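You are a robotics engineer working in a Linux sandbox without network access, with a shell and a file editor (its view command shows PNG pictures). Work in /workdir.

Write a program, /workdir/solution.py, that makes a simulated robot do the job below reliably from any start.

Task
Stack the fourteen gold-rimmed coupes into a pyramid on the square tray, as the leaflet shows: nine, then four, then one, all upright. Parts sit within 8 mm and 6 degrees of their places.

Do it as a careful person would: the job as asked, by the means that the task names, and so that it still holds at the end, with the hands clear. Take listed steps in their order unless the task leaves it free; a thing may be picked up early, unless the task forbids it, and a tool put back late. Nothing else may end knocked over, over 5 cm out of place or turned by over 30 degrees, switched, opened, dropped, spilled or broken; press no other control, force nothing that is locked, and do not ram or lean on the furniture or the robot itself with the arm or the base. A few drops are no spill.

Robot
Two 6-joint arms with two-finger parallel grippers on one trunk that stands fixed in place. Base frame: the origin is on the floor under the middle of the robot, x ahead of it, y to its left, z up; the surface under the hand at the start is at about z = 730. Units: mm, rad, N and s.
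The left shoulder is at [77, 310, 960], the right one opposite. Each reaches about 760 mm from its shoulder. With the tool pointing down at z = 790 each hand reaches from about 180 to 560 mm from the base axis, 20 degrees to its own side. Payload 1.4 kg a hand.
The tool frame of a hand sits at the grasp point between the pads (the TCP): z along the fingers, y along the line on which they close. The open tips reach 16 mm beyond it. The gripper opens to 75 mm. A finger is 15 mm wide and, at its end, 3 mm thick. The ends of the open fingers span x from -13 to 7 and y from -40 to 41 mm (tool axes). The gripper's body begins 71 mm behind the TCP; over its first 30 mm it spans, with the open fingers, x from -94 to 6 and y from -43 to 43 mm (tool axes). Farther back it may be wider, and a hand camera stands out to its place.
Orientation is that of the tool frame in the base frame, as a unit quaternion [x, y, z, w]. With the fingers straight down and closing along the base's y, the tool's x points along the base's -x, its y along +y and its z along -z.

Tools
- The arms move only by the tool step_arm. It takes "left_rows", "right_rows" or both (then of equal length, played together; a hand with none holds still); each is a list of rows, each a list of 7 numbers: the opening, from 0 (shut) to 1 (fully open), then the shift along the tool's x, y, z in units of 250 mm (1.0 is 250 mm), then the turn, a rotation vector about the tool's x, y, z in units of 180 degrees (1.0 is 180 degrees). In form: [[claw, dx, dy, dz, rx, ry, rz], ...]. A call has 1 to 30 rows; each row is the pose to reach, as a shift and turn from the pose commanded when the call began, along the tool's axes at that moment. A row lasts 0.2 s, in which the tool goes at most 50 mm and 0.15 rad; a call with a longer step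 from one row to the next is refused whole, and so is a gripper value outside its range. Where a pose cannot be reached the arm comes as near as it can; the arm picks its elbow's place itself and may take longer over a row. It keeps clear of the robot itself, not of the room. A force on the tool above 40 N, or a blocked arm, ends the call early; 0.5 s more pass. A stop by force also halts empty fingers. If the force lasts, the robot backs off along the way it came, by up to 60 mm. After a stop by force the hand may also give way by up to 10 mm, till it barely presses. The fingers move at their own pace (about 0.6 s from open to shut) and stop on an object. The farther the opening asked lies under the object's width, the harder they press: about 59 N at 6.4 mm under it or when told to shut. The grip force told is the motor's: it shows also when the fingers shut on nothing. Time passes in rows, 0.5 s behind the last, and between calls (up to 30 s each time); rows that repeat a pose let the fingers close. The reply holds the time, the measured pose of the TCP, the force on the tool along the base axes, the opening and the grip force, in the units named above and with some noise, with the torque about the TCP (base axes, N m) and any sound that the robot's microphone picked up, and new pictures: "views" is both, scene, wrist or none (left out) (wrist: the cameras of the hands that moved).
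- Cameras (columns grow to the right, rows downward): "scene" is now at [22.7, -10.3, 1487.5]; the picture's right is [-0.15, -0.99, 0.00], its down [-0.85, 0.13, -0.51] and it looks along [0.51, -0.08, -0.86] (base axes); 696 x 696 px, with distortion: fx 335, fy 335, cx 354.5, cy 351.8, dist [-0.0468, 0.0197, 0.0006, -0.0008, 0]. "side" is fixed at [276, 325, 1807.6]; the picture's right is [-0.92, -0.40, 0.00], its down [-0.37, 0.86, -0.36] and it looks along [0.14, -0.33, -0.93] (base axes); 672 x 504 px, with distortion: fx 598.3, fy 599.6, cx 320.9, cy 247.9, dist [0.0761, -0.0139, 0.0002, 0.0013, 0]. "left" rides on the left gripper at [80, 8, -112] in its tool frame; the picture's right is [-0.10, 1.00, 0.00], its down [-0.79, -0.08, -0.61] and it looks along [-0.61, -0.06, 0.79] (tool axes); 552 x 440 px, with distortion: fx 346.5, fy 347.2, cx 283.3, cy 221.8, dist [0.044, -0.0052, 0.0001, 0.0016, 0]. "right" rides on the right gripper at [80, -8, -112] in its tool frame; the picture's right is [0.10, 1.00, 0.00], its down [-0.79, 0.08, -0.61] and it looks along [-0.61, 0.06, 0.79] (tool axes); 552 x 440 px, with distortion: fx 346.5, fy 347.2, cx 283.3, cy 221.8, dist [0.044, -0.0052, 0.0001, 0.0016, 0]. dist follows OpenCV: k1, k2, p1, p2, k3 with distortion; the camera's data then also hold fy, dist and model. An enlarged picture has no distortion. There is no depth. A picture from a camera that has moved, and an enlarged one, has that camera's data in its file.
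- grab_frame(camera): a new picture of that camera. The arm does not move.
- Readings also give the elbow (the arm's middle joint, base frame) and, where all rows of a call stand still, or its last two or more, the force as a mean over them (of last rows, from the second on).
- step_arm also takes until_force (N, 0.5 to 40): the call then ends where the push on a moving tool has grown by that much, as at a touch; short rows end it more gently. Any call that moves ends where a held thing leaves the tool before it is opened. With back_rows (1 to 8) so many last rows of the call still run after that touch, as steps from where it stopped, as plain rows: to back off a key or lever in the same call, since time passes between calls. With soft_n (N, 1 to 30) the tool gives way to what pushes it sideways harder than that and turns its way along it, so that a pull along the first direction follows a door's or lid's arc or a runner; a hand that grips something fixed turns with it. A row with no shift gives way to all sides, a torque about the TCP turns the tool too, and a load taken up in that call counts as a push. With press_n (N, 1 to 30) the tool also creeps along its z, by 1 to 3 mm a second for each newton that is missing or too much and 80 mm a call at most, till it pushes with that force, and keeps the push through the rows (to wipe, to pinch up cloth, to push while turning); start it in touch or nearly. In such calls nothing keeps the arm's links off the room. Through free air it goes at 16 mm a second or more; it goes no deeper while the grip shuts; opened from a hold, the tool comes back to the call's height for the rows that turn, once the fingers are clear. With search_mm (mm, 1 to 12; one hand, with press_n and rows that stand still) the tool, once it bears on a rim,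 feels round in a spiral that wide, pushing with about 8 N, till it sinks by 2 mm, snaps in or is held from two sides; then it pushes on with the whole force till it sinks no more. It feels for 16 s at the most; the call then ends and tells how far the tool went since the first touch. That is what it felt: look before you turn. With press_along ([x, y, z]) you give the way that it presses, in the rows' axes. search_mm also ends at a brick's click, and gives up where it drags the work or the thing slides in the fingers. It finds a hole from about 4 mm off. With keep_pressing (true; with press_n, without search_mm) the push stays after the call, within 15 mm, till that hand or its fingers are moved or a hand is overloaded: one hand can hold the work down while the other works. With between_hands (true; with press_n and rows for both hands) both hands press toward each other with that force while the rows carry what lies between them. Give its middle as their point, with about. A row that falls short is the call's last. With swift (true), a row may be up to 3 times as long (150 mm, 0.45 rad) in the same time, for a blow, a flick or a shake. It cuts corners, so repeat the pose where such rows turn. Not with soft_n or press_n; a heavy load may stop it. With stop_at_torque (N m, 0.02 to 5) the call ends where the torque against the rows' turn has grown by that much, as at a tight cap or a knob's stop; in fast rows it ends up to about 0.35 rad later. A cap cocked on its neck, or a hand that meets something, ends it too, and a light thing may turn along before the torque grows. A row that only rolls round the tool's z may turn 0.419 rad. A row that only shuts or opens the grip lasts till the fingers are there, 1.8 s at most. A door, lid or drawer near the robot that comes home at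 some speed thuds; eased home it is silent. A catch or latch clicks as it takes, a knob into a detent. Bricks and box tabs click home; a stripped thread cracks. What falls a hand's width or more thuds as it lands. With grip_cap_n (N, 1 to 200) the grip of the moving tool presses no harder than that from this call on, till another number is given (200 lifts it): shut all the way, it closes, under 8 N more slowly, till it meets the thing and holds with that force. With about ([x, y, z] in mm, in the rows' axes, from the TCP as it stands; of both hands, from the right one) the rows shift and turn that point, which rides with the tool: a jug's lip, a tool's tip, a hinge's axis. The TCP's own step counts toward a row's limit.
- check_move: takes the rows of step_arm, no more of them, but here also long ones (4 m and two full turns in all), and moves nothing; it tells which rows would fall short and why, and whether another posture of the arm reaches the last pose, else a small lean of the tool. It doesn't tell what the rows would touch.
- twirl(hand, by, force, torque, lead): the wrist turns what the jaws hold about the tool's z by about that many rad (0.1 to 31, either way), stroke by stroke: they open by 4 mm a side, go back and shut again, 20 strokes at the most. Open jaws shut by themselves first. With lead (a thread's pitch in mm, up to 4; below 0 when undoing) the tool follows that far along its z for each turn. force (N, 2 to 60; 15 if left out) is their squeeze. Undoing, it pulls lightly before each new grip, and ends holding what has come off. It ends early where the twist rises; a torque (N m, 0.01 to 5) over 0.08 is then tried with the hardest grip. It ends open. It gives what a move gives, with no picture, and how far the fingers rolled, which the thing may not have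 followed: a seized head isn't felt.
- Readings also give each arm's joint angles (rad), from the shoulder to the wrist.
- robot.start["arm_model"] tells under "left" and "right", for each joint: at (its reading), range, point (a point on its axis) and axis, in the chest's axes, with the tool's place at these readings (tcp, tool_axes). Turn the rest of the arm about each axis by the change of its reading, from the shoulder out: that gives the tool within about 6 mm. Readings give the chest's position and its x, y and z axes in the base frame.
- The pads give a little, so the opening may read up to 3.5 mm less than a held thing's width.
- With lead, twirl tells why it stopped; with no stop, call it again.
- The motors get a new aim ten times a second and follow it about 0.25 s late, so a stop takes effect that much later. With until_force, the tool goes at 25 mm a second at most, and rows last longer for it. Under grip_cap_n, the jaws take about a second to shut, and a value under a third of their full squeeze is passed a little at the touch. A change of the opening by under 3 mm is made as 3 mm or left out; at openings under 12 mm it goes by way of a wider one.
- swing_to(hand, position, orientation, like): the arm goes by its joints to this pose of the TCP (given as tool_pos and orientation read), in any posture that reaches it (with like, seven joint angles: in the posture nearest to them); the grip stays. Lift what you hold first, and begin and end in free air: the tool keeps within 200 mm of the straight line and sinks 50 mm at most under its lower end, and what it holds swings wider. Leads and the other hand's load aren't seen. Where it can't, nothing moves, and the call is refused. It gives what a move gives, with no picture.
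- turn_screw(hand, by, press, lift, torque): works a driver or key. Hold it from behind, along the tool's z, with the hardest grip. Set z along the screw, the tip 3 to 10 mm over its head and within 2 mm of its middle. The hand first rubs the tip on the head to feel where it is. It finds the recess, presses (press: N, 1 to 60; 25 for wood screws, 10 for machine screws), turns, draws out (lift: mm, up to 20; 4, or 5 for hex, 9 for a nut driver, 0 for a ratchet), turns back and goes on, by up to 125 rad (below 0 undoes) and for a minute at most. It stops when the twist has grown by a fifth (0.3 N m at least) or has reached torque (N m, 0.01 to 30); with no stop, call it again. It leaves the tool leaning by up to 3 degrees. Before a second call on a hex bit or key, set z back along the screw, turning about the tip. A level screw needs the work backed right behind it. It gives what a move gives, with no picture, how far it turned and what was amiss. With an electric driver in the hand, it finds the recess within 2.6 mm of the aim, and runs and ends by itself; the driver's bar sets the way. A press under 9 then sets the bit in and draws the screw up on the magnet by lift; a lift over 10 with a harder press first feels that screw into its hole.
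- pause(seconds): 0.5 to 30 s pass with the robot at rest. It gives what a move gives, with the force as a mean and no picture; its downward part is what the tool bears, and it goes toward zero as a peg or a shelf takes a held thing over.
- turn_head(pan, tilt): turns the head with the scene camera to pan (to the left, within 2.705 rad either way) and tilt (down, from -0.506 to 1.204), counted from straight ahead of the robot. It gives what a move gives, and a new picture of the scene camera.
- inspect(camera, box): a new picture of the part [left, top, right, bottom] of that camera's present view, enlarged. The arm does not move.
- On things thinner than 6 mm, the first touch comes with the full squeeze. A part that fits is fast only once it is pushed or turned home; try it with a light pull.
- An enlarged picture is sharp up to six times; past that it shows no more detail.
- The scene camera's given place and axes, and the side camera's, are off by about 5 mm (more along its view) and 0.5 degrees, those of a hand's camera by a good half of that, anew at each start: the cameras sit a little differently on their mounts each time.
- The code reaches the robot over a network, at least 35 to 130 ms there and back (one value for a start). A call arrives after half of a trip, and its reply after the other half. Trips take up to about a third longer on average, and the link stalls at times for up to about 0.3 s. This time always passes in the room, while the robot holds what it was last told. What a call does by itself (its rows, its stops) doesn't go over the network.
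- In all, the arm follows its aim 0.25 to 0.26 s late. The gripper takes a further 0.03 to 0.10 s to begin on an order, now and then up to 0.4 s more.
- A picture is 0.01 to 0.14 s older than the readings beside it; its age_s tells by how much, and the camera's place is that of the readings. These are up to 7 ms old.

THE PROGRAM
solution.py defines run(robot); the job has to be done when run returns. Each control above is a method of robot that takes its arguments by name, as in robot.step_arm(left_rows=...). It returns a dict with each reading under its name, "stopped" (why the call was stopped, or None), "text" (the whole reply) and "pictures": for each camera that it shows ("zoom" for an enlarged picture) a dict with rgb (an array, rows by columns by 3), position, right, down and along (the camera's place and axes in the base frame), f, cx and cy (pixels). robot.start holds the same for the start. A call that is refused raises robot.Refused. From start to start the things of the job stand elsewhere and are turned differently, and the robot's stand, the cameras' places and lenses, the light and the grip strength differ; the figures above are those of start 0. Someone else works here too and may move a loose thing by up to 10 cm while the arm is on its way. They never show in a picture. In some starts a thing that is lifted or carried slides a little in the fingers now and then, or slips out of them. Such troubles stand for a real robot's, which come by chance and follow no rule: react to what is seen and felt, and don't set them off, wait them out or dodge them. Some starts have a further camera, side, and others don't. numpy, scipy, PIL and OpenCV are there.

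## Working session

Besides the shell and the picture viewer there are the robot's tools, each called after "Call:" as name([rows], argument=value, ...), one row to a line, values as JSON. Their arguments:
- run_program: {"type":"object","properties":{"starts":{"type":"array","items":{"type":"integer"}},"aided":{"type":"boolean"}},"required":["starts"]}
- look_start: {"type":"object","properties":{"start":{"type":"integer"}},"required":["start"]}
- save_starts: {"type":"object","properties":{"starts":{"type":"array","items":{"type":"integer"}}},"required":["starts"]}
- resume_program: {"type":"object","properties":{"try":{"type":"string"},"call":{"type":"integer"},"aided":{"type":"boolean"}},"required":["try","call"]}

Start 0 reads:
clock: 0.0
left_tool_pos: [350.4, 497.7, 942.7]
left_orientation: [-0.001, 1.0, 0.011, 0.001]
left_ft_force: [-0.3, 0.0, -0.5]
left_wrist_torque: [0.03, -0.01, 0.0]
left_grip_width: 75.0
left_gripper_force: 0.0
left_joint angles: [-0.527, 0.445, 0.0, 1.426, 1.258, 1.587, -0.525]
left_elbow: [174.9, 366.9, 1198.1]
right_tool_pos: [242.6, -484.0, 1014.9]
right_orientation: [0.001, 1.0, -0.01, -0.004]
right_ft_force: [-0.7, 0.0, -0.2]
right_wrist_torque: [-0.04, -0.01, 0.01]
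right_grip_width: 75.0
right_gripper_force: 0.1
right_joint angles: [-0.67, 0.075, 0.0, 1.609, 1.449, 1.592, -0.668]
right_elbow: [91.0, -325.0, 1223.1]
chest position: [0.0, 0.3, 960.1]
chest axes: [[1.0, -0.0004, 0.0], [0.0004, 1.0, 0.0], [0.0, 0.0, 1.0]]
head pan, tilt: [-0.148, 1.031]
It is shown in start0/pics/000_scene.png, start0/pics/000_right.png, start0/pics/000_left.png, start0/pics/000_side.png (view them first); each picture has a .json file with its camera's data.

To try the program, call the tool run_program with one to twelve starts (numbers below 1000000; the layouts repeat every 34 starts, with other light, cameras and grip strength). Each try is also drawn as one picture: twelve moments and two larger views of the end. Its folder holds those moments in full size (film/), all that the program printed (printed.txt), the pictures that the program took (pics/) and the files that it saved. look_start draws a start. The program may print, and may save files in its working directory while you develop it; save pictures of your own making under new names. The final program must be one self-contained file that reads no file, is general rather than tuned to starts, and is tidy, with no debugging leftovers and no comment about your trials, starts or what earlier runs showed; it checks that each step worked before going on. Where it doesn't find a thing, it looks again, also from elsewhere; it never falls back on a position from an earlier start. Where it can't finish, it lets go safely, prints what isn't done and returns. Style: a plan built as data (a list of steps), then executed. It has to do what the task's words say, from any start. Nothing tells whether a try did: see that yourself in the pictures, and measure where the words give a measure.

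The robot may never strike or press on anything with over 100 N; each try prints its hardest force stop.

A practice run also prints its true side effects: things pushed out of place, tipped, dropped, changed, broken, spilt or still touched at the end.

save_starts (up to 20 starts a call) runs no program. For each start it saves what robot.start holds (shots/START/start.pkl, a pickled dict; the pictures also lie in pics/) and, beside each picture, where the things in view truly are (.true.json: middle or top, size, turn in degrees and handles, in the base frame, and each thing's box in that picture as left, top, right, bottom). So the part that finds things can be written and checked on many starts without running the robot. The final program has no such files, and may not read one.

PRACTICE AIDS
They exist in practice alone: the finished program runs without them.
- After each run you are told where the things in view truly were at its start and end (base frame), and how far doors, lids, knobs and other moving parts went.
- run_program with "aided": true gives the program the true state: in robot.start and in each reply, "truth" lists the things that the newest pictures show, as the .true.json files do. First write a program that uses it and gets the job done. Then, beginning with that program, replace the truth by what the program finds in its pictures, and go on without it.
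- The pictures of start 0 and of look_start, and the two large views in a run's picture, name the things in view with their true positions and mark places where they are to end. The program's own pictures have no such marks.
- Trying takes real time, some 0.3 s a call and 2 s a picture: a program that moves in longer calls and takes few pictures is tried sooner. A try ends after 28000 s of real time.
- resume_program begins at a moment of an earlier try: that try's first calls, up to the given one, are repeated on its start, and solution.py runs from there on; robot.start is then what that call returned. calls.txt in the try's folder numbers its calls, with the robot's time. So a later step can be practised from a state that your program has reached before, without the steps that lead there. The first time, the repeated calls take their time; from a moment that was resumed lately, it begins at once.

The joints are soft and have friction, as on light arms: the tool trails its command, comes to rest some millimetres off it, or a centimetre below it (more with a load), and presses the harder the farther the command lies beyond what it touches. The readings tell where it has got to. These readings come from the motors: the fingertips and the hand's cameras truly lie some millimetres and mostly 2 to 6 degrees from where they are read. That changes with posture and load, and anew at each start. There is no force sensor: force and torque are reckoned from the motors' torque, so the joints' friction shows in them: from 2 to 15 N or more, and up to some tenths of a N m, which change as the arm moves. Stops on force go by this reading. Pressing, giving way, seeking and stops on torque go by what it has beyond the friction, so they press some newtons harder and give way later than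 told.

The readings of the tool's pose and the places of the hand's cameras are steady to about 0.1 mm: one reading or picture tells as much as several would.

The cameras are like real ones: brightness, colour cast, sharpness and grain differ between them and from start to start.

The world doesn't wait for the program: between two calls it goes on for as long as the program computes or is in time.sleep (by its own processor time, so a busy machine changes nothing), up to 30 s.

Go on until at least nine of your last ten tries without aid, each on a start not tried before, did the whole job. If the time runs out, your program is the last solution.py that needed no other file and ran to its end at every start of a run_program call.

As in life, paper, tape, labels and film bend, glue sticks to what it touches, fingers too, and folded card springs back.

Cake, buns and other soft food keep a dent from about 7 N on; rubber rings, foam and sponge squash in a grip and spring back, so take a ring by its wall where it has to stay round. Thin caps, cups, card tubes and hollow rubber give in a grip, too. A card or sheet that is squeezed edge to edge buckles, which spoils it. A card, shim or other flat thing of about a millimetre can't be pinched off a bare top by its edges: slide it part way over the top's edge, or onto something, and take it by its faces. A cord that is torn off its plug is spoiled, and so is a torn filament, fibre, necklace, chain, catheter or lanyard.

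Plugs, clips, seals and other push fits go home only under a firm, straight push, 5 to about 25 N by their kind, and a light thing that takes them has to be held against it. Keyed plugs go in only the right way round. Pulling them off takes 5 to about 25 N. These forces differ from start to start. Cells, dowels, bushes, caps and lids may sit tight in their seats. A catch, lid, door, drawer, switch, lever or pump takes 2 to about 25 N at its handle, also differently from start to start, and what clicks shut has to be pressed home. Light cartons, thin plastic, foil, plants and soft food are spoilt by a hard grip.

```bash
cd /workdir; ls -laR . | head -60; nproc; free -g; python3 -c "import cv2, scipy, numpy; print(cv2.__version__, scipy.__version__, numpy.__version__)"; python3 --version; pip list 2>/dev/null
```

```text
.:
total 16
drwxr-xr-x  4 agent agent 4096 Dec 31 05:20 .
drwxr-xr-x 22 root  root  4096 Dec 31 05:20 ..
drwxr-xr-x  2 agent agent 4096 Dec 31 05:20 pics
drwxr-xr-x  3 agent agent 4096 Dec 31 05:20 start0

./pics:
total 8
drwxr-xr-x 2 agent agent 4096 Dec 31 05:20 .
drwxr-xr-x 4 agent agent 4096 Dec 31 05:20 ..

./start0:
total 12
drwxr-xr-x 3 agent agent 4096 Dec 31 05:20 .
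drwxr-xr-x 4 agent agent 4096 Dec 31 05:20 ..
drwxr-xr-x 2 agent agent 4096 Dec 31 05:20 pics

./start0/pics:
total 1572
drwxr-xr-x 2 agent agent   4096 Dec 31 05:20 .
drwxr-xr-x 3 agent agent   4096 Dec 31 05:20 ..
-rw-r--r-- 1 agent agent    273 Jan  1  1970 000_left.json
-rw-r--r-- 1 agent agent 264828 Jan  1  1970 000_left.png
-rw-r--r-- 1 agent agent    274 Jan  1  1970 000_right.json
-rw-r--r-- 1 agent agent 349122 Jan  1  1970 000_right.png
-rw-r--r-- 1 agent agent    274 Jan  1  1970 000_scene.json
-rw-r--r-- 1 agent agent 535450 Jan  1  1970 000_scene.png
-rw-r--r-- 1 agent agent    274 Jan  1  1970 000_side.json
-rw-r--r-- 1 agent agent 430044 Jan  1  1970 000_side.png
2
               total        used        free      shared  buff/cache   available
Mem:               3           0           3           0           0           3
Swap:              0           0           0
4.12.0 1.16.1 2.3.5
Python 3.13.15
```

View /workdir/start0/pics/000_scene.png

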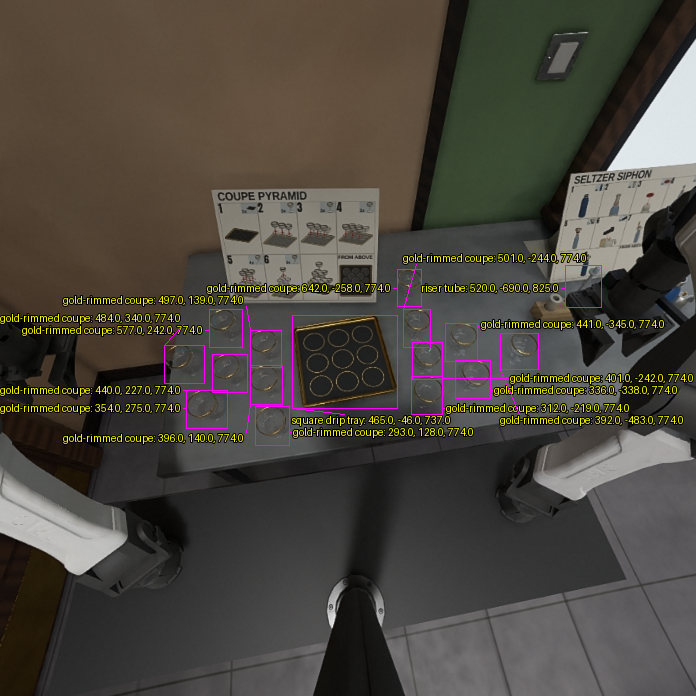

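View /workdir/start0/pics/000_side.png

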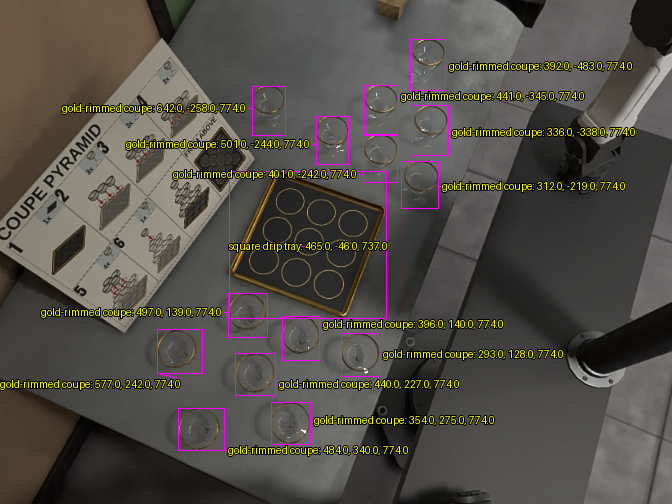

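View /workdir/start0/pics/000_left.png

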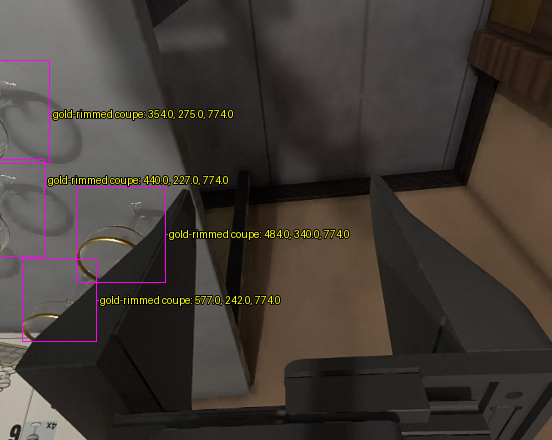

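View /workdir/start0/pics/000_right.png

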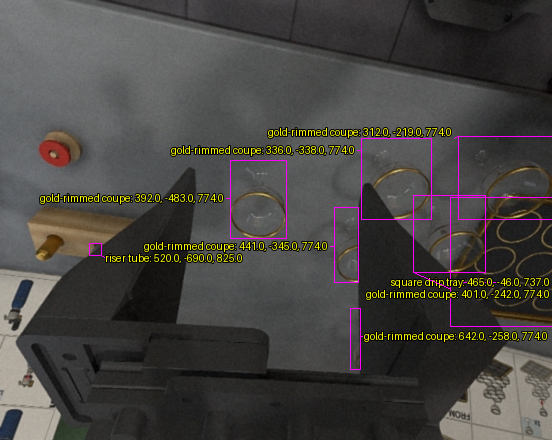

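Call:
save_starts(starts=[0,1,2,3,4,5,6,7,8,9,10,11,12,13,14,15,16,17,18,19])

```text
shots/0: start.pkl, pics/000_scene.true.json, pics/000_right.true.json, pics/000_left.true.json, pics/000_side.true.json
shots/1: start.pkl, pics/000_scene.true.json, pics/000_right.true.json, pics/000_left.true.json, pics/000_side.true.json
shots/2: start.pkl, pics/000_scene.true.json, pics/000_right.true.json, pics/000_left.true.json, pics/000_side.true.json
shots/3: start.pkl, pics/000_scene.true.json, pics/000_right.true.json, pics/000_left.true.json, pics/000_side.true.json
shots/4: start.pkl, pics/000_scene.true.json, pics/000_right.true.json, pics/000_left.true.json, pics/000_side.true.json
shots/5: start.pkl, pics/000_scene.true.json, pics/000_right.true.json, pics/000_left.true.json, pics/000_side.true.json
shots/6: start.pkl, pics/000_scene.true.json, pics/000_right.true.json, pics/000_left.true.json, pics/000_side.true.json
shots/7: start.pkl, pics/000_scene.true.json, pics/000_right.true.json, pics/000_left.true.json, pics/000_side.true.json
shots/8: start.pkl, pics/000_scene.true.json, pics/000_right.true.json, pics/000_left.true.json, pics/000_side.true.json
shots/9: start.pkl, pics/000_scene.true.json, pics/000_right.true.json, pics/000_left.true.json, pics/000_side.true.json
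shots/10: start.pkl, pics/000_scene.true.json, pics/000_right.true.json, pics/000_left.true.json, pics/000_side.true.json
shots/11: start.pkl, pics/000_scene.true.json, pics/000_right.true.json, pics/000_left.true.json, pics/000_side.true.json
shots/12: start.pkl, pics/000_scene.true.json, pics/000_right.true.json, pics/000_left.true.json, pics/000_side.true.json
shots/13: start.pkl, pics/000_scene.true.json, pics/000_right.true.json, pics/000_left.true.json, pics/000_side.true.json
shots/14: start.pkl, pics/000_scene.true.json, pics/000_right.true.json, pics/000_left.true.json, pics/000_side.true.json
shots/15: start.pkl, pics/000_scene.true.json, pics/000_right.true.json, pics/000_left.true.json, pics/000_side.true.json
shots/16: start.pkl, pics/000_scene.true.json, pics/000_right.true.json, pics/000_left.true.json, pics/000_side.true.json
shots/17: start.pkl, pics/000_scene.true.json, pics/000_right.true.json, pics/000_left.true.json, pics/000_side.true.json
shots/18: start.pkl, pics/000_scene.true.json, pics/000_right.true.json, pics/000_left.true.json, pics/000_side.true.json
shots/19: start.pkl, pics/000_scene.true.json, pics/000_right.true.json, pics/000_left.true.json, pics/000_side.true.json
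```

```bash
cd /workdir; cat start0/pics/*.json; ls -R shots | head -40
```

```text
{"position": [270.3, 502.7, 1053.9], "right": [0.0948, 0.9953, 0.0197], "down": [0.7849, -0.0869, 0.6134], "along": [0.6123, -0.0427, -0.7895], "f": 346.5, "cx": 283.3, "cy": 221.8, "fy": 347.2, "dist": [0.044, -0.0052, 0.0001, 0.0016, 0], "model": "radial", "age_s": 0.02}{"position": [164.1, -489.5, 1126.6], "right": [-0.0957, 0.9952, -0.0209], "down": [0.7905, 0.0888, 0.6061], "along": [0.605, 0.0415, -0.7951], "f": 346.5, "cx": 283.3, "cy": 221.8, "fy": 347.2, "dist": [0.044, -0.0052, 0.0001, 0.0016, 0], "model": "radial", "age_s": 0.023}{"position": [22.7, -10.3, 1487.5], "right": [-0.1486, -0.9889, 0.0], "down": [-0.849, 0.1276, -0.5128], "along": [0.5071, -0.0762, -0.8585], "f": 335.0, "cx": 354.5, "cy": 351.8, "fy": 335.0, "dist": [-0.0468, 0.0197, 0.0006, -0.0008, 0], "model": "radial", "age_s": 0.042}{"position": [276.0, 325.0, 1807.6], "right": [-0.9179, -0.3969, 0.0], "down": [-0.3711, 0.858, -0.3551], "along": [0.1409, -0.3259, -0.9348], "f": 598.3, "cx": 320.9, "cy": 247.9, "fy": 599.6, "dist": [0.0761, -0.0139, 0.0002, 0.0013, 0], "model": "radial", "age_s": 0.025}shots:
0
1
10
11
12
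13
14
15
16
17
18
19
2
3
4
5
6
7
8
9

shots/0:
pics
start.pkl

shots/0/pics:
000_left.json
000_left.png
000_left.true.json
000_right.json
000_right.png
000_right.true.json
000_scene.json
000_scene.png
000_scene.true.json
000_side.json
000_side.png
000_side.true.json
```

Call:
save_starts(starts=[20,21,22,23,24,25,26,27,28,29,30,31,32,33])

```text
shots/20: start.pkl, pics/000_scene.true.json, pics/000_right.true.json, pics/000_left.true.json, pics/000_side.true.json
shots/21: start.pkl, pics/000_scene.true.json, pics/000_right.true.json, pics/000_left.true.json, pics/000_side.true.json
shots/22: start.pkl, pics/000_scene.true.json, pics/000_right.true.json, pics/000_left.true.json, pics/000_side.true.json
shots/23: start.pkl, pics/000_scene.true.json, pics/000_right.true.json, pics/000_left.true.json, pics/000_side.true.json
shots/24: start.pkl, pics/000_scene.true.json, pics/000_right.true.json, pics/000_left.true.json, pics/000_side.true.json
shots/25: start.pkl, pics/000_scene.true.json, pics/000_right.true.json, pics/000_left.true.json, pics/000_side.true.json
shots/26: start.pkl, pics/000_scene.true.json, pics/000_right.true.json, pics/000_left.true.json, pics/000_side.true.json
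shots/27: start.pkl, pics/000_scene.true.json, pics/000_right.true.json, pics/000_left.true.json, pics/000_side.true.json
shots/28: start.pkl, pics/000_scene.true.json, pics/000_right.true.json, pics/000_left.true.json, pics/000_side.true.json
shots/29: start.pkl, pics/000_scene.true.json, pics/000_right.true.json, pics/000_left.true.json, pics/000_side.true.json
shots/30: start.pkl, pics/000_scene.true.json, pics/000_right.true.json, pics/000_left.true.json, pics/000_side.true.json
shots/31: start.pkl, pics/000_scene.true.json, pics/000_right.true.json, pics/000_left.true.json, pics/000_side.true.json
shots/32: start.pkl, pics/000_scene.true.json, pics/000_right.true.json, pics/000_left.true.json, pics/000_side.true.json
shots/33: start.pkl, pics/000_scene.true.json, pics/000_right.true.json, pics/000_left.true.json, pics/000_side.true.json
```

```bash
cd /workdir; cat shots/0/pics/000_scene.true.json; echo; python3 -c "
import pickle, numpy as np
s=pickle.load(open('shots/0/start.pkl','rb'))
def show(d,ind=0):
    for k,v in d.items():
        if isinstance(v,dict):
            print(' '*ind,k,':'); show(v,ind+2)
        elif isinstance(v,np.ndarray) and v.size>20:
            print(' '*ind,k,v.shape,v.dtype)
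        else: print(' '*ind,k,repr(v))
show(s)
"
```

```text
{"time_s": 0.0, "things": [{"name": "square drip tray", "centre": [465.0, -46.0, 737.0], "size": [236.0, 236.0, 14.0], "yaw": -88.0, "tilt": 0, "foot_top_z": [730.0, 744.0], "box": [292, 315, 397, 408]}, {"name": "gold-rimmed coupe", "centre": [293.0, 128.0, 774.0], "size": [62.0, 62.0, 88.0], "yaw": -92.0, "tilt": 0, "foot_top_z": [730.0, 818.0], "box": [255, 406, 289, 445]}, {"name": "gold-rimmed coupe", "centre": [396.0, 140.0, 774.0], "size": [62.0, 62.0, 88.0], "yaw": -91.0, "tilt": 0, "foot_top_z": [730.0, 818.0], "box": [250, 365, 282, 404]}, {"name": "gold-rimmed coupe", "centre": [497.0, 139.0, 774.0], "size": [62.0, 62.0, 88.0], "yaw": -96.0, "tilt": 0, "foot_top_z": [730.0, 818.0], "box": [250, 330, 281, 367]}, {"name": "gold-rimmed coupe", "centre": [354.0, 275.0, 774.0], "size": [62.0, 62.0, 88.0], "yaw": -94.0, "tilt": 0, "foot_top_z": [730.0, 818.0], "box": [186, 390, 227, 428]}, {"name": "gold-rimmed coupe", "centre": [440.0, 227.0, 774.0], "size": [62.0, 62.0, 88.0], "yaw": -81.0, "tilt": 0, "foot_top_z": [730.0, 818.0], "box": [212, 354, 247, 392]}, {"name": "gold-rimmed coupe", "centre": [577.0, 242.0, 774.0], "size": [62.0, 62.0, 88.0], "yaw": -106.0, "tilt": 0, "foot_top_z": [730.0, 818.0], "box": [209, 309, 242, 347]}, {"name": "gold-rimmed coupe", "centre": [484.0, 340.0, 774.0], "size": [62.0, 62.0, 88.0], "yaw": -73.0, "tilt": 0, "foot_top_z": [730.0, 818.0], "box": [164, 345, 204, 383]}, {"name": "gold-rimmed coupe", "centre": [312.0, -219.0, 774.0], "size": [62.0, 62.0, 88.0], "yaw": -93.0, "tilt": 0, "foot_top_z": [730.0, 818.0], "box": [411, 376, 442, 414]}, {"name": "gold-rimmed coupe", "centre": [401.0, -242.0, 774.0], "size": [62.0, 62.0, 88.0], "yaw": -86.0, "tilt": 0, "foot_top_z":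 [730.0, 818.0], "box": [412, 342, 442, 379]}, {"name": "gold-rimmed coupe", "centre": [501.0, -244.0, 774.0], "size": [62.0, 62.0, 88.0], "yaw": -60.0, "tilt": 0, "foot_top_z": [730.0, 818.0], "box": [403, 309, 430, 347]}, {"name": "gold-rimmed coupe", "centre": [336.0, -338.0, 774.0], "size": [62.0, 62.0, 88.0], "yaw": -114.0, "tilt": 0, "foot_top_z": [730.0, 818.0], "box": [455, 360, 490, 398]}, {"name": "gold-rimmed coupe", "centre": [441.0, -345.0, 774.0], "size": [62.0, 62.0, 88.0], "yaw": -119.0, "tilt": 0, "foot_top_z": [730.0, 818.0], "box": [445, 323, 477, 361]}, {"name": "gold-rimmed coupe", "centre": [642.0, -258.0, 774.0], "size": [62.0, 62.0, 88.0], "yaw": -98.0, "tilt": 0, "foot_top_z": [730.0, 818.0], "box": [397, 269, 421, 306]}, {"name": "gold-rimmed coupe", "centre": [392.0, -483.0, 774.0], "size": [62.0, 62.0, 88.0], "yaw": -105.0, "tilt": 0, "foot_top_z": [730.0, 818.0], "box": [500, 333, 538, 369]}, {"name": "riser tube", "centre": [520.0, -690.0, 825.0], "size": [27.0, 27.0, 178.0], "yaw": -90.0, "tilt": 0, "foot_top_z": [736.0, 914.0], "box": [565, 265, 601, 307]}]}
 stopped None
 text 'clock: 0.0\nleft_tool_pos: [350.4, 497.7, 942.7]\nleft_orientation: [-0.001, 1.0, 0.011, 0.001]\nleft_ft_force: [-0.3, 0.0, -0.5]\nleft_wrist_torque: [0.03, -0.01, 0.0]\nleft_grip_width: 75.0\nleft_gripper_force: 0.0\nleft_joint angles: [-0.527, 0.445, 0.0, 1.426, 1.258, 1.587, -0.525]\nleft_elbow: [174.9, 366.9, 1198.1]\nright_tool_pos: [242.6, -484.0, 1014.9]\nright_orientation: [0.001, 1.0, -0.01, -0.004]\nright_ft_force: [-0.7, 0.0, -0.2]\nright_wrist_torque: [-0.04, -0.01, 0.01]\nright_grip_width: 75.0\nright_gripper_force: 0.1\nright_joint angles: [-0.67, 0.075, 0.0, 1.609, 1.449, 1.592, -0.668]\nright_elbow: [91.0, -325.0, 1223.1]\nchest position: [0.0, 0.3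, 960.1]\nchest axes: [[1.0, -0.0004, 0.0], [0.0004, 1.0, 0.0], [0.0, 0.0, 1.0]]\nhead pan, tilt: [-0.148, 1.031]'
 clock 0.0
 left_tool_pos [350.4, 497.7, 942.7]
 left_orientation [-0.001, 1.0, 0.011, 0.001]
 left_ft_force [-0.3, 0.0, -0.5]
 left_wrist_torque [0.03, -0.01, 0.0]
 left_grip_width 75.0
 left_gripper_force 0.0
 left_joint angles [-0.527, 0.445, 0.0, 1.426, 1.258, 1.587, -0.525]
 left_elbow [174.9, 366.9, 1198.1]
 right_tool_pos [242.6, -484.0, 1014.9]
 right_orientation [0.001, 1.0, -0.01, -0.004]
 right_ft_force [-0.7, 0.0, -0.2]
 right_wrist_torque [-0.04, -0.01, 0.01]
 right_grip_width 75.0
 right_gripper_force 0.1
 right_joint angles [-0.67, 0.075, 0.0, 1.609, 1.449, 1.592, -0.668]
 right_elbow [91.0, -325.0, 1223.1]
 chest position [0.0, 0.3, 960.1]
 chest axes [[1.0, -0.0004, 0.0], [0.0004, 1.0, 0.0], [0.0, 0.0, 1.0]]
 head pan, tilt [-0.148, 1.031]
 pictures :
   scene :
     position array([  22.7,  -10.3, 1487.5])
     right array([-0.1486, -0.9889,  0.    ])
     down array([-0.849 ,  0.1276, -0.5128])
     along array([ 0.5071, -0.0762, -0.8585])
     f 335.0
     cx 354.5
     cy 351.8
     fy 335.0
     dist array([-0.0468,  0.0197,  0.0006, -0.0008,  0.    ])
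     model 'radial'
     age_s 0.042
     rgb (696, 696, 3) uint8
   right :
     position array([ 164.1, -489.5, 1126.6])
     right array([-0.0957,  0.9952, -0.0209])
     down array([0.7905, 0.0888, 0.6061])
     along array([ 0.605 ,  0.0415, -0.7951])
     f 346.5
     cx 283.3
     cy 221.8
     fy 347.2
     dist array([ 0.044 , -0.0052,  0.0001,  0.0016,  0.    ])
     model 'radial'
     age_s 0.023
     rgb (440, 552, 3) uint8
   left :
     position array([ 270.3,  502.7, 1053.9])
     right array([0.0948, 0.9953, 0.0197])
     down array([ 0.7849, -0.0869,  0.6134])
     along array([ 0.6123, -0.0427, -0.7895])
     f 346.5
     cx 283.3
     cy 221.8
     fy 347.2
     dist array([ 0.044 , -0.0052,  0.0001,  0.0016,  0.    ])
     model 'radial'
     age_s 0.02
     rgb (440, 552, 3) uint8
   side :
     position array([ 276. ,  325. , 1807.6])
     right array([-0.9179, -0.3969,  0.    ])
     down array([-0.3711,  0.858 , -0.3551])
     along array([ 0.1409, -0.3259, -0.9348])
     f 598.3
     cx 320.9
     cy 247.9
     fy 599.6
     dist array([ 0.0761, -0.0139,  0.0002,  0.0013,  0.    ])
     model 'radial'
     age_s 0.025
     rgb (504, 672, 3) uint8
 arm_model :
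   left :
     at [-0.52779, 0.44436, 0.0, 1.42611, 1.25838, 1.58738, -0.525]
     range [[-2.58309, 3.01942], [-1.53589, 2.05949], [0.0, 0.0], [0.03491, 3.05433], [-1.53589, 1.53589], [0.03491, 3.10669], [-2.05949, 2.05949]]
     point [[60.0, 300.0, -40.9], [77.3, 310.1, 0.0], [77.3, 310.1, 0.0], [175.3, 367.2, 238.4], [392.9, 494.0, 223.3], [427.8, 514.4, 149.8], [393.7, 495.3, 114.0]]
     axis [[0.0, 0.0, -1.0], [-0.5037, 0.8639, 0.0], [0.0, 0.0, 0.0], [-0.5037, 0.8639, 0.0], [-0.5037, 0.8639, 0.0], [0.8638, 0.5036, 0.0126], [-0.0025, -0.0206, 0.9998]]
     slides [False, False, False, False, False, False, False]
     tcp [350.1, 497.8, -17.1]
     tool_axes [[-1.0, -0.0029, -0.0026], [-0.0029, 0.9998, 0.0206], [0.0025, 0.0206, -0.9998]]
   right :
     at [-0.66951, 0.07592, 0.0, 1.60954, 1.4488, 1.59087, -0.66794]
     range [[-2.58309, 3.01942], [-1.53589, 2.05949], [0.0, 0.0], [0.03491, 3.05433], [-1.53589, 1.53589], [0.03491, 3.10669], [-2.05949, 2.05949]]
     point [[60.0, -300.0, -40.9], [75.7, -312.4, 0.0], [75.7, -312.4, 0.0], [91.4, -324.8, 263.2], [287.6, -480.1, 294.8], [319.0, -505.0, 221.1], [287.8, -481.2, 185.5]]
     axis [[0.0, 0.0, 1.0], [0.6206, 0.7842, 0.0], [0.0, 0.0, 0.0], [0.6206, 0.7842, 0.0], [0.6206, 0.7842, 0.0], [-0.7841, 0.6206, -0.0072], [-0.0068, -0.0202, -0.9998]]
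     slides [False, False, False, False, False, False, False]
     tcp [242.9, -483.8, 54.8]
     tool_axes [[-1.0, 0.0017, 0.0068], [0.0015, 0.9998, -0.0202], [-0.0068, -0.0202, -0.9998]]
```

```bash
cd /workdir; mkdir -p dev; cat > dev/summ.py <<'E'
import json,pickle,glob,numpy as np
for s in range(34):
    st=pickle.load(open(f'shots/{s}/start.pkl','rb'))
    th={}
    for f in glob.glob(f'shots/{s}/pics/*.true.json'):
        for t in json.load(open(f))['things']:
            th[(t['name'],tuple(t['centre']))]=t
    th=list(th.values())
    tray=[t for t in th if 'drip tray' in t['name']][0]
    c=[t for t in th if 'coupe' in t['name']]
    P=np.array([t['centre'] for t in c])
    print(s,'tray',tray['centre'],tray['size'],tray['yaw'],'n',len(c),c[0]['size'],c[0]['foot_top_z'],'x',P[:,0].min(),P[:,0].max(),'y',P[:,1].min(),P[:,1].max(),'chest',st['chest position'],list(st['pictures']))
    print('    L',st['left_tool_pos'],'R',st['right_tool_pos'],'head',st['head pan, tilt'],[(t['name'],t['centre']) for t in th if t is not tray and t not in c])
E
python3 dev/summ.py
```

```text
0 tray [465.0, -46.0, 737.0] [236.0, 236.0, 14.0] -88.0 n 14 [62.0, 62.0, 88.0] [730.0, 818.0] x 293.0 642.0 y -483.0 340.0 chest [0.0, 0.3, 960.1] ['scene', 'right', 'left', 'side']
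    L [350.4, 497.7, 942.7] R [242.6, -484.0, 1014.9] head [-0.148, 1.031] [('riser tube', [520.0, -690.0, 825.0])]
1 tray [436.0, -56.0, 737.0] [236.0, 236.0, 14.0] -82.0 n 14 [62.0, 62.0, 88.0] [730.0, 818.0] x 295.0 550.0 y -495.0 328.0 chest [-0.0, -0.2, 960.0] ['scene', 'right', 'left', 'side']
    L [278.9, 435.7, 982.4] R [321.6, -229.0, 1014.8] head [-0.129, 1.012] [('leaflet', [713.0, -153.0, 863.0])]
2 tray [380.0, -24.0, 737.0] [236.0, 236.0, 14.0] -98.0 n 14 [62.0, 62.0, 88.0] [730.0, 818.0] x 260.0 502.0 y -424.0 398.0 chest [0.0, 0.1, 959.9] ['scene', 'right', 'left', 'side']
    L [267.1, 456.9, 1009.7] R [311.2, -121.0, 974.1] head [-0.031, 1.112] [('leaflet', [712.0, -59.0, 863.0])]
3 tray [432.0, -71.0, 737.0] [236.0, 236.0, 14.0] -100.0 n 14 [62.0, 62.0, 88.0] [730.0, 818.0] x 311.0 625.0 y -450.0 339.0 chest [0.0, -0.0, 960.1] ['scene', 'right', 'left', 'side']
    L [358.1, 485.5, 945.1] R [237.0, -490.2, 967.8] head [-0.099, 0.939] [('red seal', [395.0, -730.0, 752.0])]
4 tray [461.0, -51.0, 737.0] [236.0, 236.0, 14.0] -96.0 n 14 [62.0, 62.0, 88.0] [730.0, 818.0] x 298.0 568.0 y -442.0 342.0 chest [-0.0, -0.2, 960.1] ['scene', 'right', 'left', 'side']
    L [352.7, 493.3, 942.9] R [242.3, -487.7, 1004.4] head [-0.204, 1.105] [('riser tube', [519.0, -690.0, 825.0])]
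5 tray [470.0, -67.0, 737.0] [236.0, 236.0, 14.0] -84.0 n 14 [62.0, 62.0, 88.0] [730.0, 818.0] x 306.0 559.0 y -451.0 319.0 chest [-0.0, -0.0, 960.1] ['scene', 'right', 'left', 'side']
    L [314.0, 119.8, 986.6] R [237.2, -485.9, 1021.5] head [-0.079, 0.969] [('riser tube', [520.0, -690.0, 825.0])]
6 tray [447.0, -61.0, 737.0] [236.0, 236.0, 14.0] -98.0 n 14 [62.0, 62.0, 88.0] [730.0, 818.0] x 317.0 587.0 y -458.0 319.0 chest [-0.0, 0.0, 959.9] ['scene', 'right', 'left', 'side']
    L [356.6, 488.3, 943.5] R [239.6, -492.5, 1002.0] head [-0.161, 1.119] [('riser tube', [519.0, -690.0, 825.0])]
7 tray [491.0, -64.0, 737.0] [236.0, 236.0, 14.0] -84.0 n 14 [62.0, 62.0, 88.0] [730.0, 818.0] x 349.0 628.0 y -483.0 338.0 chest [-0.2, 0.0, 959.9] ['scene', 'right', 'left', 'side']
    L [278.7, 438.0, 961.2] R [298.6, -563.1, 944.0] head [-0.173, 1.086] [('red seal', [445.0, -730.0, 752.0])]
8 tray [443.0, -81.0, 737.0] [236.0, 236.0, 14.0] -85.0 n 14 [62.0, 62.0, 88.0] [730.0, 818.0] x 306.0 579.0 y -482.0 345.0 chest [0.1, 0.1, 959.9] ['scene', 'right', 'left', 'side']
    L [358.2, 484.9, 942.4] R [368.6, -206.1, 942.2] head [0.007, 1.117] [('leaflet', [732.0, 37.0, 863.0])]
9 tray [426.0, -67.0, 737.0] [236.0, 236.0, 14.0] -82.0 n 14 [62.0, 62.0, 88.0] [730.0, 818.0] x 296.0 583.0 y -469.0 340.0 chest [0.0, -0.1, 960.0] ['scene', 'right', 'left', 'side']
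    L [353.1, 487.9, 938.0] R [336.7, -199.6, 943.5] head [-0.073, 1.141] [('leaflet', [738.0, -148.0, 863.0])]
10 tray [446.0, -77.0, 737.0] [236.0, 236.0, 14.0] -94.0 n 14 [62.0, 62.0, 88.0] [730.0, 818.0] x 289.0 613.0 y -460.0 328.0 chest [-0.0, 0.1, 960.1] ['scene', 'right', 'left', 'side']
    L [286.2, 426.7, 1002.0] R [232.3, -499.0, 971.8] head [-0.091, 0.969] [('red seal', [395.0, -730.0, 752.0])]
11 tray [394.0, -12.0, 737.0] [236.0, 236.0, 14.0] -85.0 n 14 [62.0, 62.0, 88.0] [730.0, 818.0] x 262.0 527.0 y -403.0 374.0 chest [-0.0, -0.1, 960.1] ['scene', 'right', 'left', 'side']
    L [363.7, 156.4, 943.6] R [254.8, -469.9, 1008.4] head [-0.026, 1.201] [('riser tube', [470.0, -640.0, 825.0])]
12 tray [428.0, -58.0, 737.0] [236.0, 236.0, 14.0] -95.0 n 14 [62.0, 62.0, 88.0] [730.0, 818.0] x 297.0 598.0 y -467.0 322.0 chest [0.1, 0.1, 960.1] ['scene', 'right', 'left', 'side']
    L [278.7, 436.7, 964.5] R [375.8, -251.2, 942.9] head [-0.162, 0.977] [('leaflet', [739.0, -121.0, 863.0])]
13 tray [468.0, -32.0, 737.0] [236.0, 236.0, 14.0] -90.0 n 14 [62.0, 62.0, 88.0] [730.0, 818.0] x 301.0 604.0 y -410.0 397.0 chest [-0.1, -0.1, 960.1] ['scene', 'right', 'left', 'side']
    L [340.8, 516.0, 944.4] R [297.6, -151.8, 986.6] head [-0.016, 1.049] []
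14 tray [443.0, -19.0, 737.0] [236.0, 236.0, 14.0] -84.0 n 14 [62.0, 62.0, 88.0] [730.0, 818.0] x 320.0 574.0 y -406.0 388.0 chest [0.1, 0.0, 960.0] ['scene', 'right', 'left', 'side']
    L [366.8, 154.2, 943.3] R [260.9, -469.4, 992.6] head [-0.024, 1.169] [('riser tube', [520.0, -640.0, 825.0])]
15 tray [466.0, -66.0, 737.0] [236.0, 236.0, 14.0] -87.0 n 14 [62.0, 62.0, 88.0] [730.0, 818.0] x 318.0 575.0 y -446.0 347.0 chest [0.1, 0.0, 959.8] ['scene', 'right', 'left', 'side']
    L [280.4, 435.9, 990.2] R [239.3, -488.5, 1020.1] head [-0.082, 1.196] [('riser tube', [519.0, -690.0, 825.0])]
16 tray [457.0, -51.0, 737.0] [236.0, 236.0, 14.0] -90.0 n 14 [62.0, 62.0, 88.0] [730.0, 818.0] x 307.0 620.0 y -469.0 318.0 chest [0.0, -0.0, 960.1] ['scene', 'right', 'left', 'side']
    L [354.9, 491.5, 944.1] R [352.1, -178.9, 943.2] head [-0.178, 0.977] [('leaflet', [721.0, -65.0, 863.0])]
17 tray [483.0, -48.0, 737.0] [236.0, 236.0, 14.0] -91.0 n 14 [62.0, 62.0, 88.0] [730.0, 818.0] x 296.0 582.0 y -422.0 336.0 chest [-0.0, 0.2, 959.9] ['scene', 'right', 'left', 'side']
    L [277.6, 443.6, 976.2] R [293.0, -161.7, 1008.5] head [-0.082, 1.073] []
18 tray [497.0, -70.0, 737.0] [236.0, 236.0, 14.0] -88.0 n 14 [62.0, 62.0, 88.0] [730.0, 818.0] x 367.0 688.0 y -467.0 342.0 chest [0.1, -0.0, 960.0] ['scene', 'right', 'left', 'side']
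    L [281.3, 435.7, 1000.4] R [237.3, -488.7, 1023.9] head [-0.082, 1.127] [('red seal', [445.0, -730.0, 752.0])]
19 tray [421.0, -24.0, 737.0] [236.0, 236.0, 14.0] -81.0 n 14 [62.0, 62.0, 88.0] [730.0, 818.0] x 245.0 539.0 y -430.0 361.0 chest [0.1, -0.1, 960.1] ['scene', 'right', 'left', 'side']
    L [322.4, 85.3, 944.2] R [313.8, -112.9, 942.7] head [0.019, 1.101] [('leaflet', [711.0, 33.0, 863.0])]
20 tray [491.0, -69.0, 737.0] [236.0, 236.0, 14.0] -95.0 n 14 [62.0, 62.0, 88.0] [730.0, 818.0] x 364.0 664.0 y -486.0 340.0 chest [-0.1, 0.1, 959.9] ['scene', 'right', 'left', 'side']
    L [280.6, 438.3, 980.6] R [241.7, -489.7, 1001.1] head [-0.096, 1.066] [('red seal', [445.0, -730.0, 752.0])]
21 tray [426.0, -17.0, 737.0] [236.0, 236.0, 14.0] -97.0 n 14 [62.0, 62.0, 88.0] [730.0, 818.0] x 286.0 570.0 y -435.0 380.0 chest [0.0, 0.1, 960.0] ['scene', 'right', 'left', 'side']
    L [267.0, 454.0, 987.8] R [255.4, -473.6, 997.6] head [0.014, 1.042] [('riser tube', [520.0, -640.0, 825.0])]
22 tray [440.0, -65.0, 737.0] [236.0, 236.0, 14.0] -100.0 n 14 [62.0, 62.0, 88.0] [730.0, 818.0] x 323.0 555.0 y -491.0 324.0 chest [-0.2, 0.1, 959.9] ['scene', 'right', 'left', 'side']
    L [356.8, 488.9, 942.3] R [356.1, -170.3, 943.2] head [0.017, 1.201] [('leaflet', [738.0, 25.0, 863.0])]
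23 tray [439.0, -57.0, 737.0] [236.0, 236.0, 14.0] -82.0 n 14 [62.0, 62.0, 88.0] [730.0, 818.0] x 289.0 607.0 y -454.0 339.0 chest [-0.0, 0.1, 959.9] ['scene', 'right', 'left', 'side']
    L [352.8, 486.0, 942.7] R [236.5, -488.5, 1002.0] head [-0.122, 1.126] [('riser tube', [520.0, -690.0, 825.0])]
24 tray [398.0, -28.0, 737.0] [236.0, 236.0, 14.0] -84.0 n 14 [62.0, 62.0, 88.0] [730.0, 818.0] x 246.0 534.0 y -415.0 373.0 chest [0.0, -0.1, 960.1] ['scene', 'right', 'left', 'side']
    L [265.5, 453.2, 1011.7] R [255.5, -469.0, 1014.1] head [-0.091, 1.094] [('riser tube', [469.0, -639.0, 825.0])]
25 tray [448.0, -7.0, 737.0] [236.0, 236.0, 14.0] -91.0 n 14 [62.0, 62.0, 88.0] [730.0, 818.0] x 294.0 628.0 y -426.0 300.0 chest [0.1, 0.1, 960.0] ['scene', 'right', 'left', 'side']
    L [267.6, 459.3, 964.0] R [257.3, -468.3, 977.8] head [-0.141, 0.925] [('red seal', [395.0, -680.0, 752.0])]
26 tray [475.0, -71.0, 737.0] [236.0, 236.0, 14.0] -80.0 n 14 [62.0, 62.0, 88.0] [730.0, 818.0] x 299.0 593.0 y -479.0 334.0 chest [-0.1, -0.0, 960.0] ['scene', 'right', 'left', 'side']
    L [283.7, 433.4, 969.3] R [386.8, -190.4, 942.5] head [-0.061, 1.121] [('leaflet', [768.0, -110.0, 863.0])]
27 tray [441.0, -64.0, 737.0] [236.0, 236.0, 14.0] -94.0 n 14 [62.0, 62.0, 88.0] [730.0, 818.0] x 316.0 608.0 y -472.0 304.0 chest [-0.1, 0.0, 960.0] ['scene', 'right', 'left', 'side']
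    L [313.7, 118.5, 985.6] R [307.2, -133.4, 1008.6] head [-0.099, 1.038] [('leaflet', [714.0, -164.0, 863.0])]
28 tray [393.0, -26.0, 737.0] [236.0, 236.0, 14.0] -97.0 n 14 [62.0, 62.0, 88.0] [730.0, 818.0] x 241.0 585.0 y -385.0 368.0 chest [-0.1, -0.1, 960.1] ['scene', 'right', 'left', 'side']
    L [314.7, 110.6, 943.3] R [359.0, -163.8, 942.8] head [-0.047, 1.054] [('leaflet', [684.0, 58.0, 863.0])]
29 tray [436.0, -56.0, 737.0] [236.0, 236.0, 14.0] -89.0 n 14 [62.0, 62.0, 88.0] [730.0, 818.0] x 312.0 606.0 y -480.0 323.0 chest [0.2, 0.0, 959.9] ['scene', 'right', 'left', 'side']
    L [321.5, 87.9, 971.4] R [296.9, -153.4, 993.6] head [-0.136, 1.021] [('leaflet', [736.0, 43.0, 863.0])]
30 tray [447.0, -63.0, 737.0] [236.0, 236.0, 14.0] -89.0 n 14 [62.0, 62.0, 88.0] [730.0, 818.0] x 291.0 592.0 y -478.0 335.0 chest [0.1, 0.0, 959.9] ['scene', 'right', 'left', 'side']
    L [281.6, 435.7, 999.7] R [344.7, -197.4, 943.0] head [-0.096, 1.049] [('leaflet', [753.0, -181.0, 863.0])]
31 tray [450.0, -61.0, 737.0] [236.0, 236.0, 14.0] -87.0 n 14 [62.0, 62.0, 88.0] [730.0, 818.0] x 304.0 586.0 y -485.0 327.0 chest [0.1, -0.0, 960.0] ['scene', 'right', 'left', 'side']
    L [269.3, 54.5, 1003.1] R [240.2, -487.8, 1016.3] head [-0.126, 0.948] [('riser tube', [520.0, -690.0, 825.0])]
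32 tray [485.0, -55.0, 737.0] [236.0, 236.0, 14.0] -97.0 n 14 [62.0, 62.0, 88.0] [730.0, 818.0] x 316.0 602.0 y -480.0 331.0 chest [-0.1, 0.1, 960.1] ['scene', 'right', 'left', 'side']
    L [277.2, 439.6, 998.5] R [244.5, -485.8, 1006.8] head [-0.093, 0.942] [('riser tube', [520.0, -690.0, 825.0])]
33 tray [462.0, -60.0, 737.0] [236.0, 236.0, 14.0] -96.0 n 14 [62.0, 62.0, 88.0] [730.0, 818.0] x 297.0 572.0 y -471.0 337.0 chest [0.0, 0.0, 960.0] ['scene', 'right', 'left', 'side']
    L [354.1, 492.2, 943.5] R [334.9, -209.5, 990.4] head [-0.176, 1.07] []
```

```bash
cd /workdir; cat > dev/mont.py <<'E'
import pickle,numpy as np,cv2
for k,rng in enumerate([range(0,12),range(12,24),range(24,34)]):
    ims=[]
    for s in rng:
        st=pickle.load(open(f'shots/{s}/start.pkl','rb'))
        im=st['pictures']['scene']['rgb'][130:530,90:610,::-1].copy()
        cv2.putText(im,str(s),(5,25),0,0.8,(0,255,255),2)
        ims.append(im)
    while len(ims)<12: ims.append(np.zeros_like(ims[0]))
    cv2.imwrite(f'dev/m{k}.png',np.vstack([np.hstack(ims[i:i+3]) for i in range(0,12,3)]))
E
python3 dev/mont.py
```

```text
(no output)
```

View /workdir/dev/m0.png

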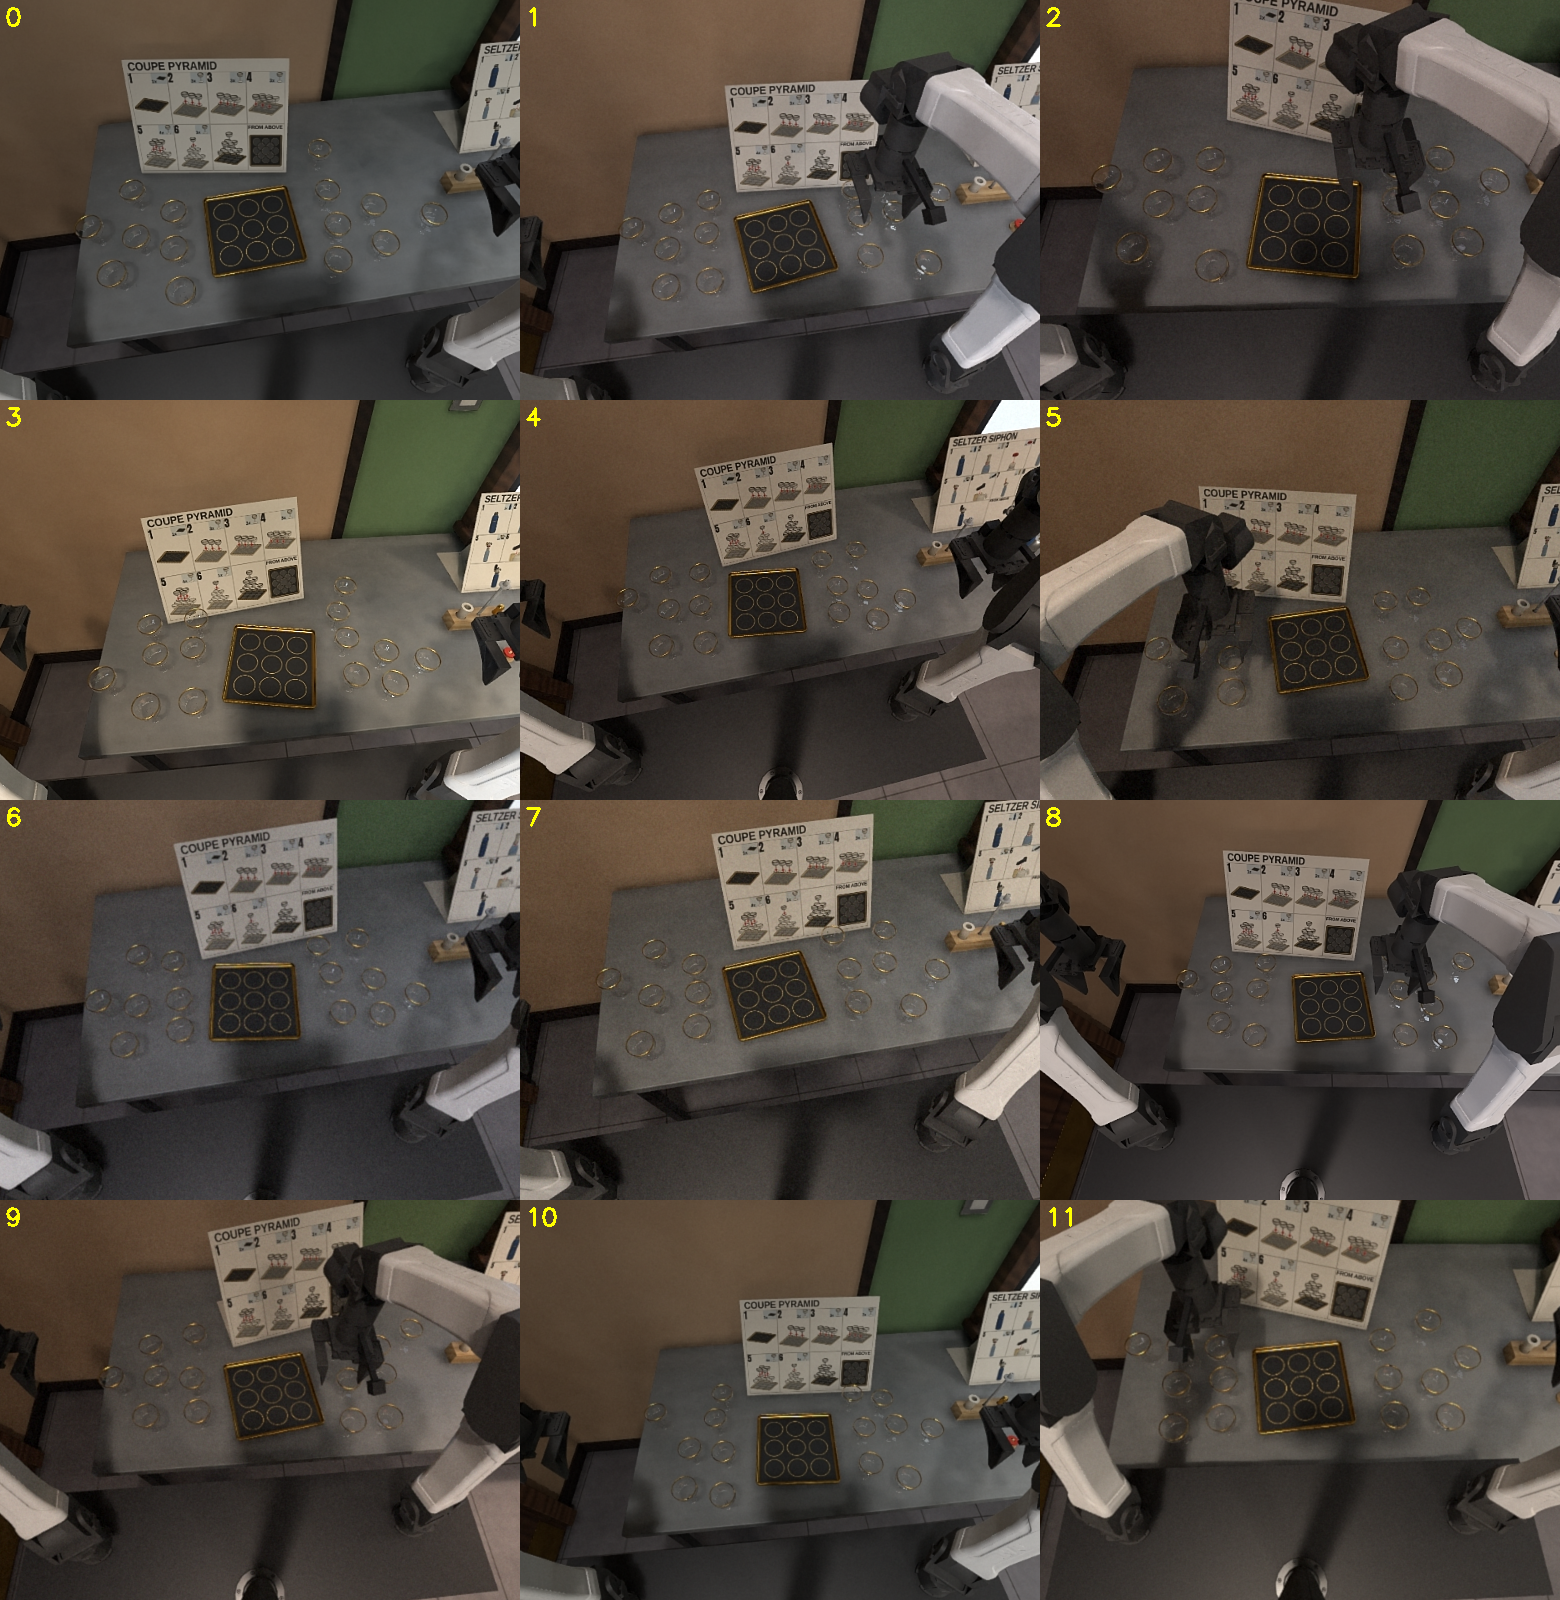

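```bash
cd /workdir; cat > solution.py <<'E'
import pickle, os, time
def run(robot):
    print(os.getcwd(), [m for m in dir(robot) if not m.startswith('_')])
    out=[]
    for cam,box in [('scene',[205,175,385,315]),('scene',[210,185,300,255]),('scene',[295,185,385,255]),('scene',[215,245,305,310]),('scene',[295,245,385,310]),('scene',[280,300,410,420]),('scene',[160,300,300,450]),('scene',[395,260,545,420]),('scene',[490,325,545,380]),('side',[400,25,460,100]),('right',[215,150,305,245])]:
        t=time.time()
        r=robot.inspect(camera=cam,box=box)
        p=r['pictures']['zoom']
        print(cam,box,time.time()-t,r['text'],{k:(v if k!='rgb' else v.shape) for k,v in p.items()})
        print(list(r))
        out.append(r)
    pickle.dump(out,open('out.pkl','wb'))
E
```

```text
(no output)
```

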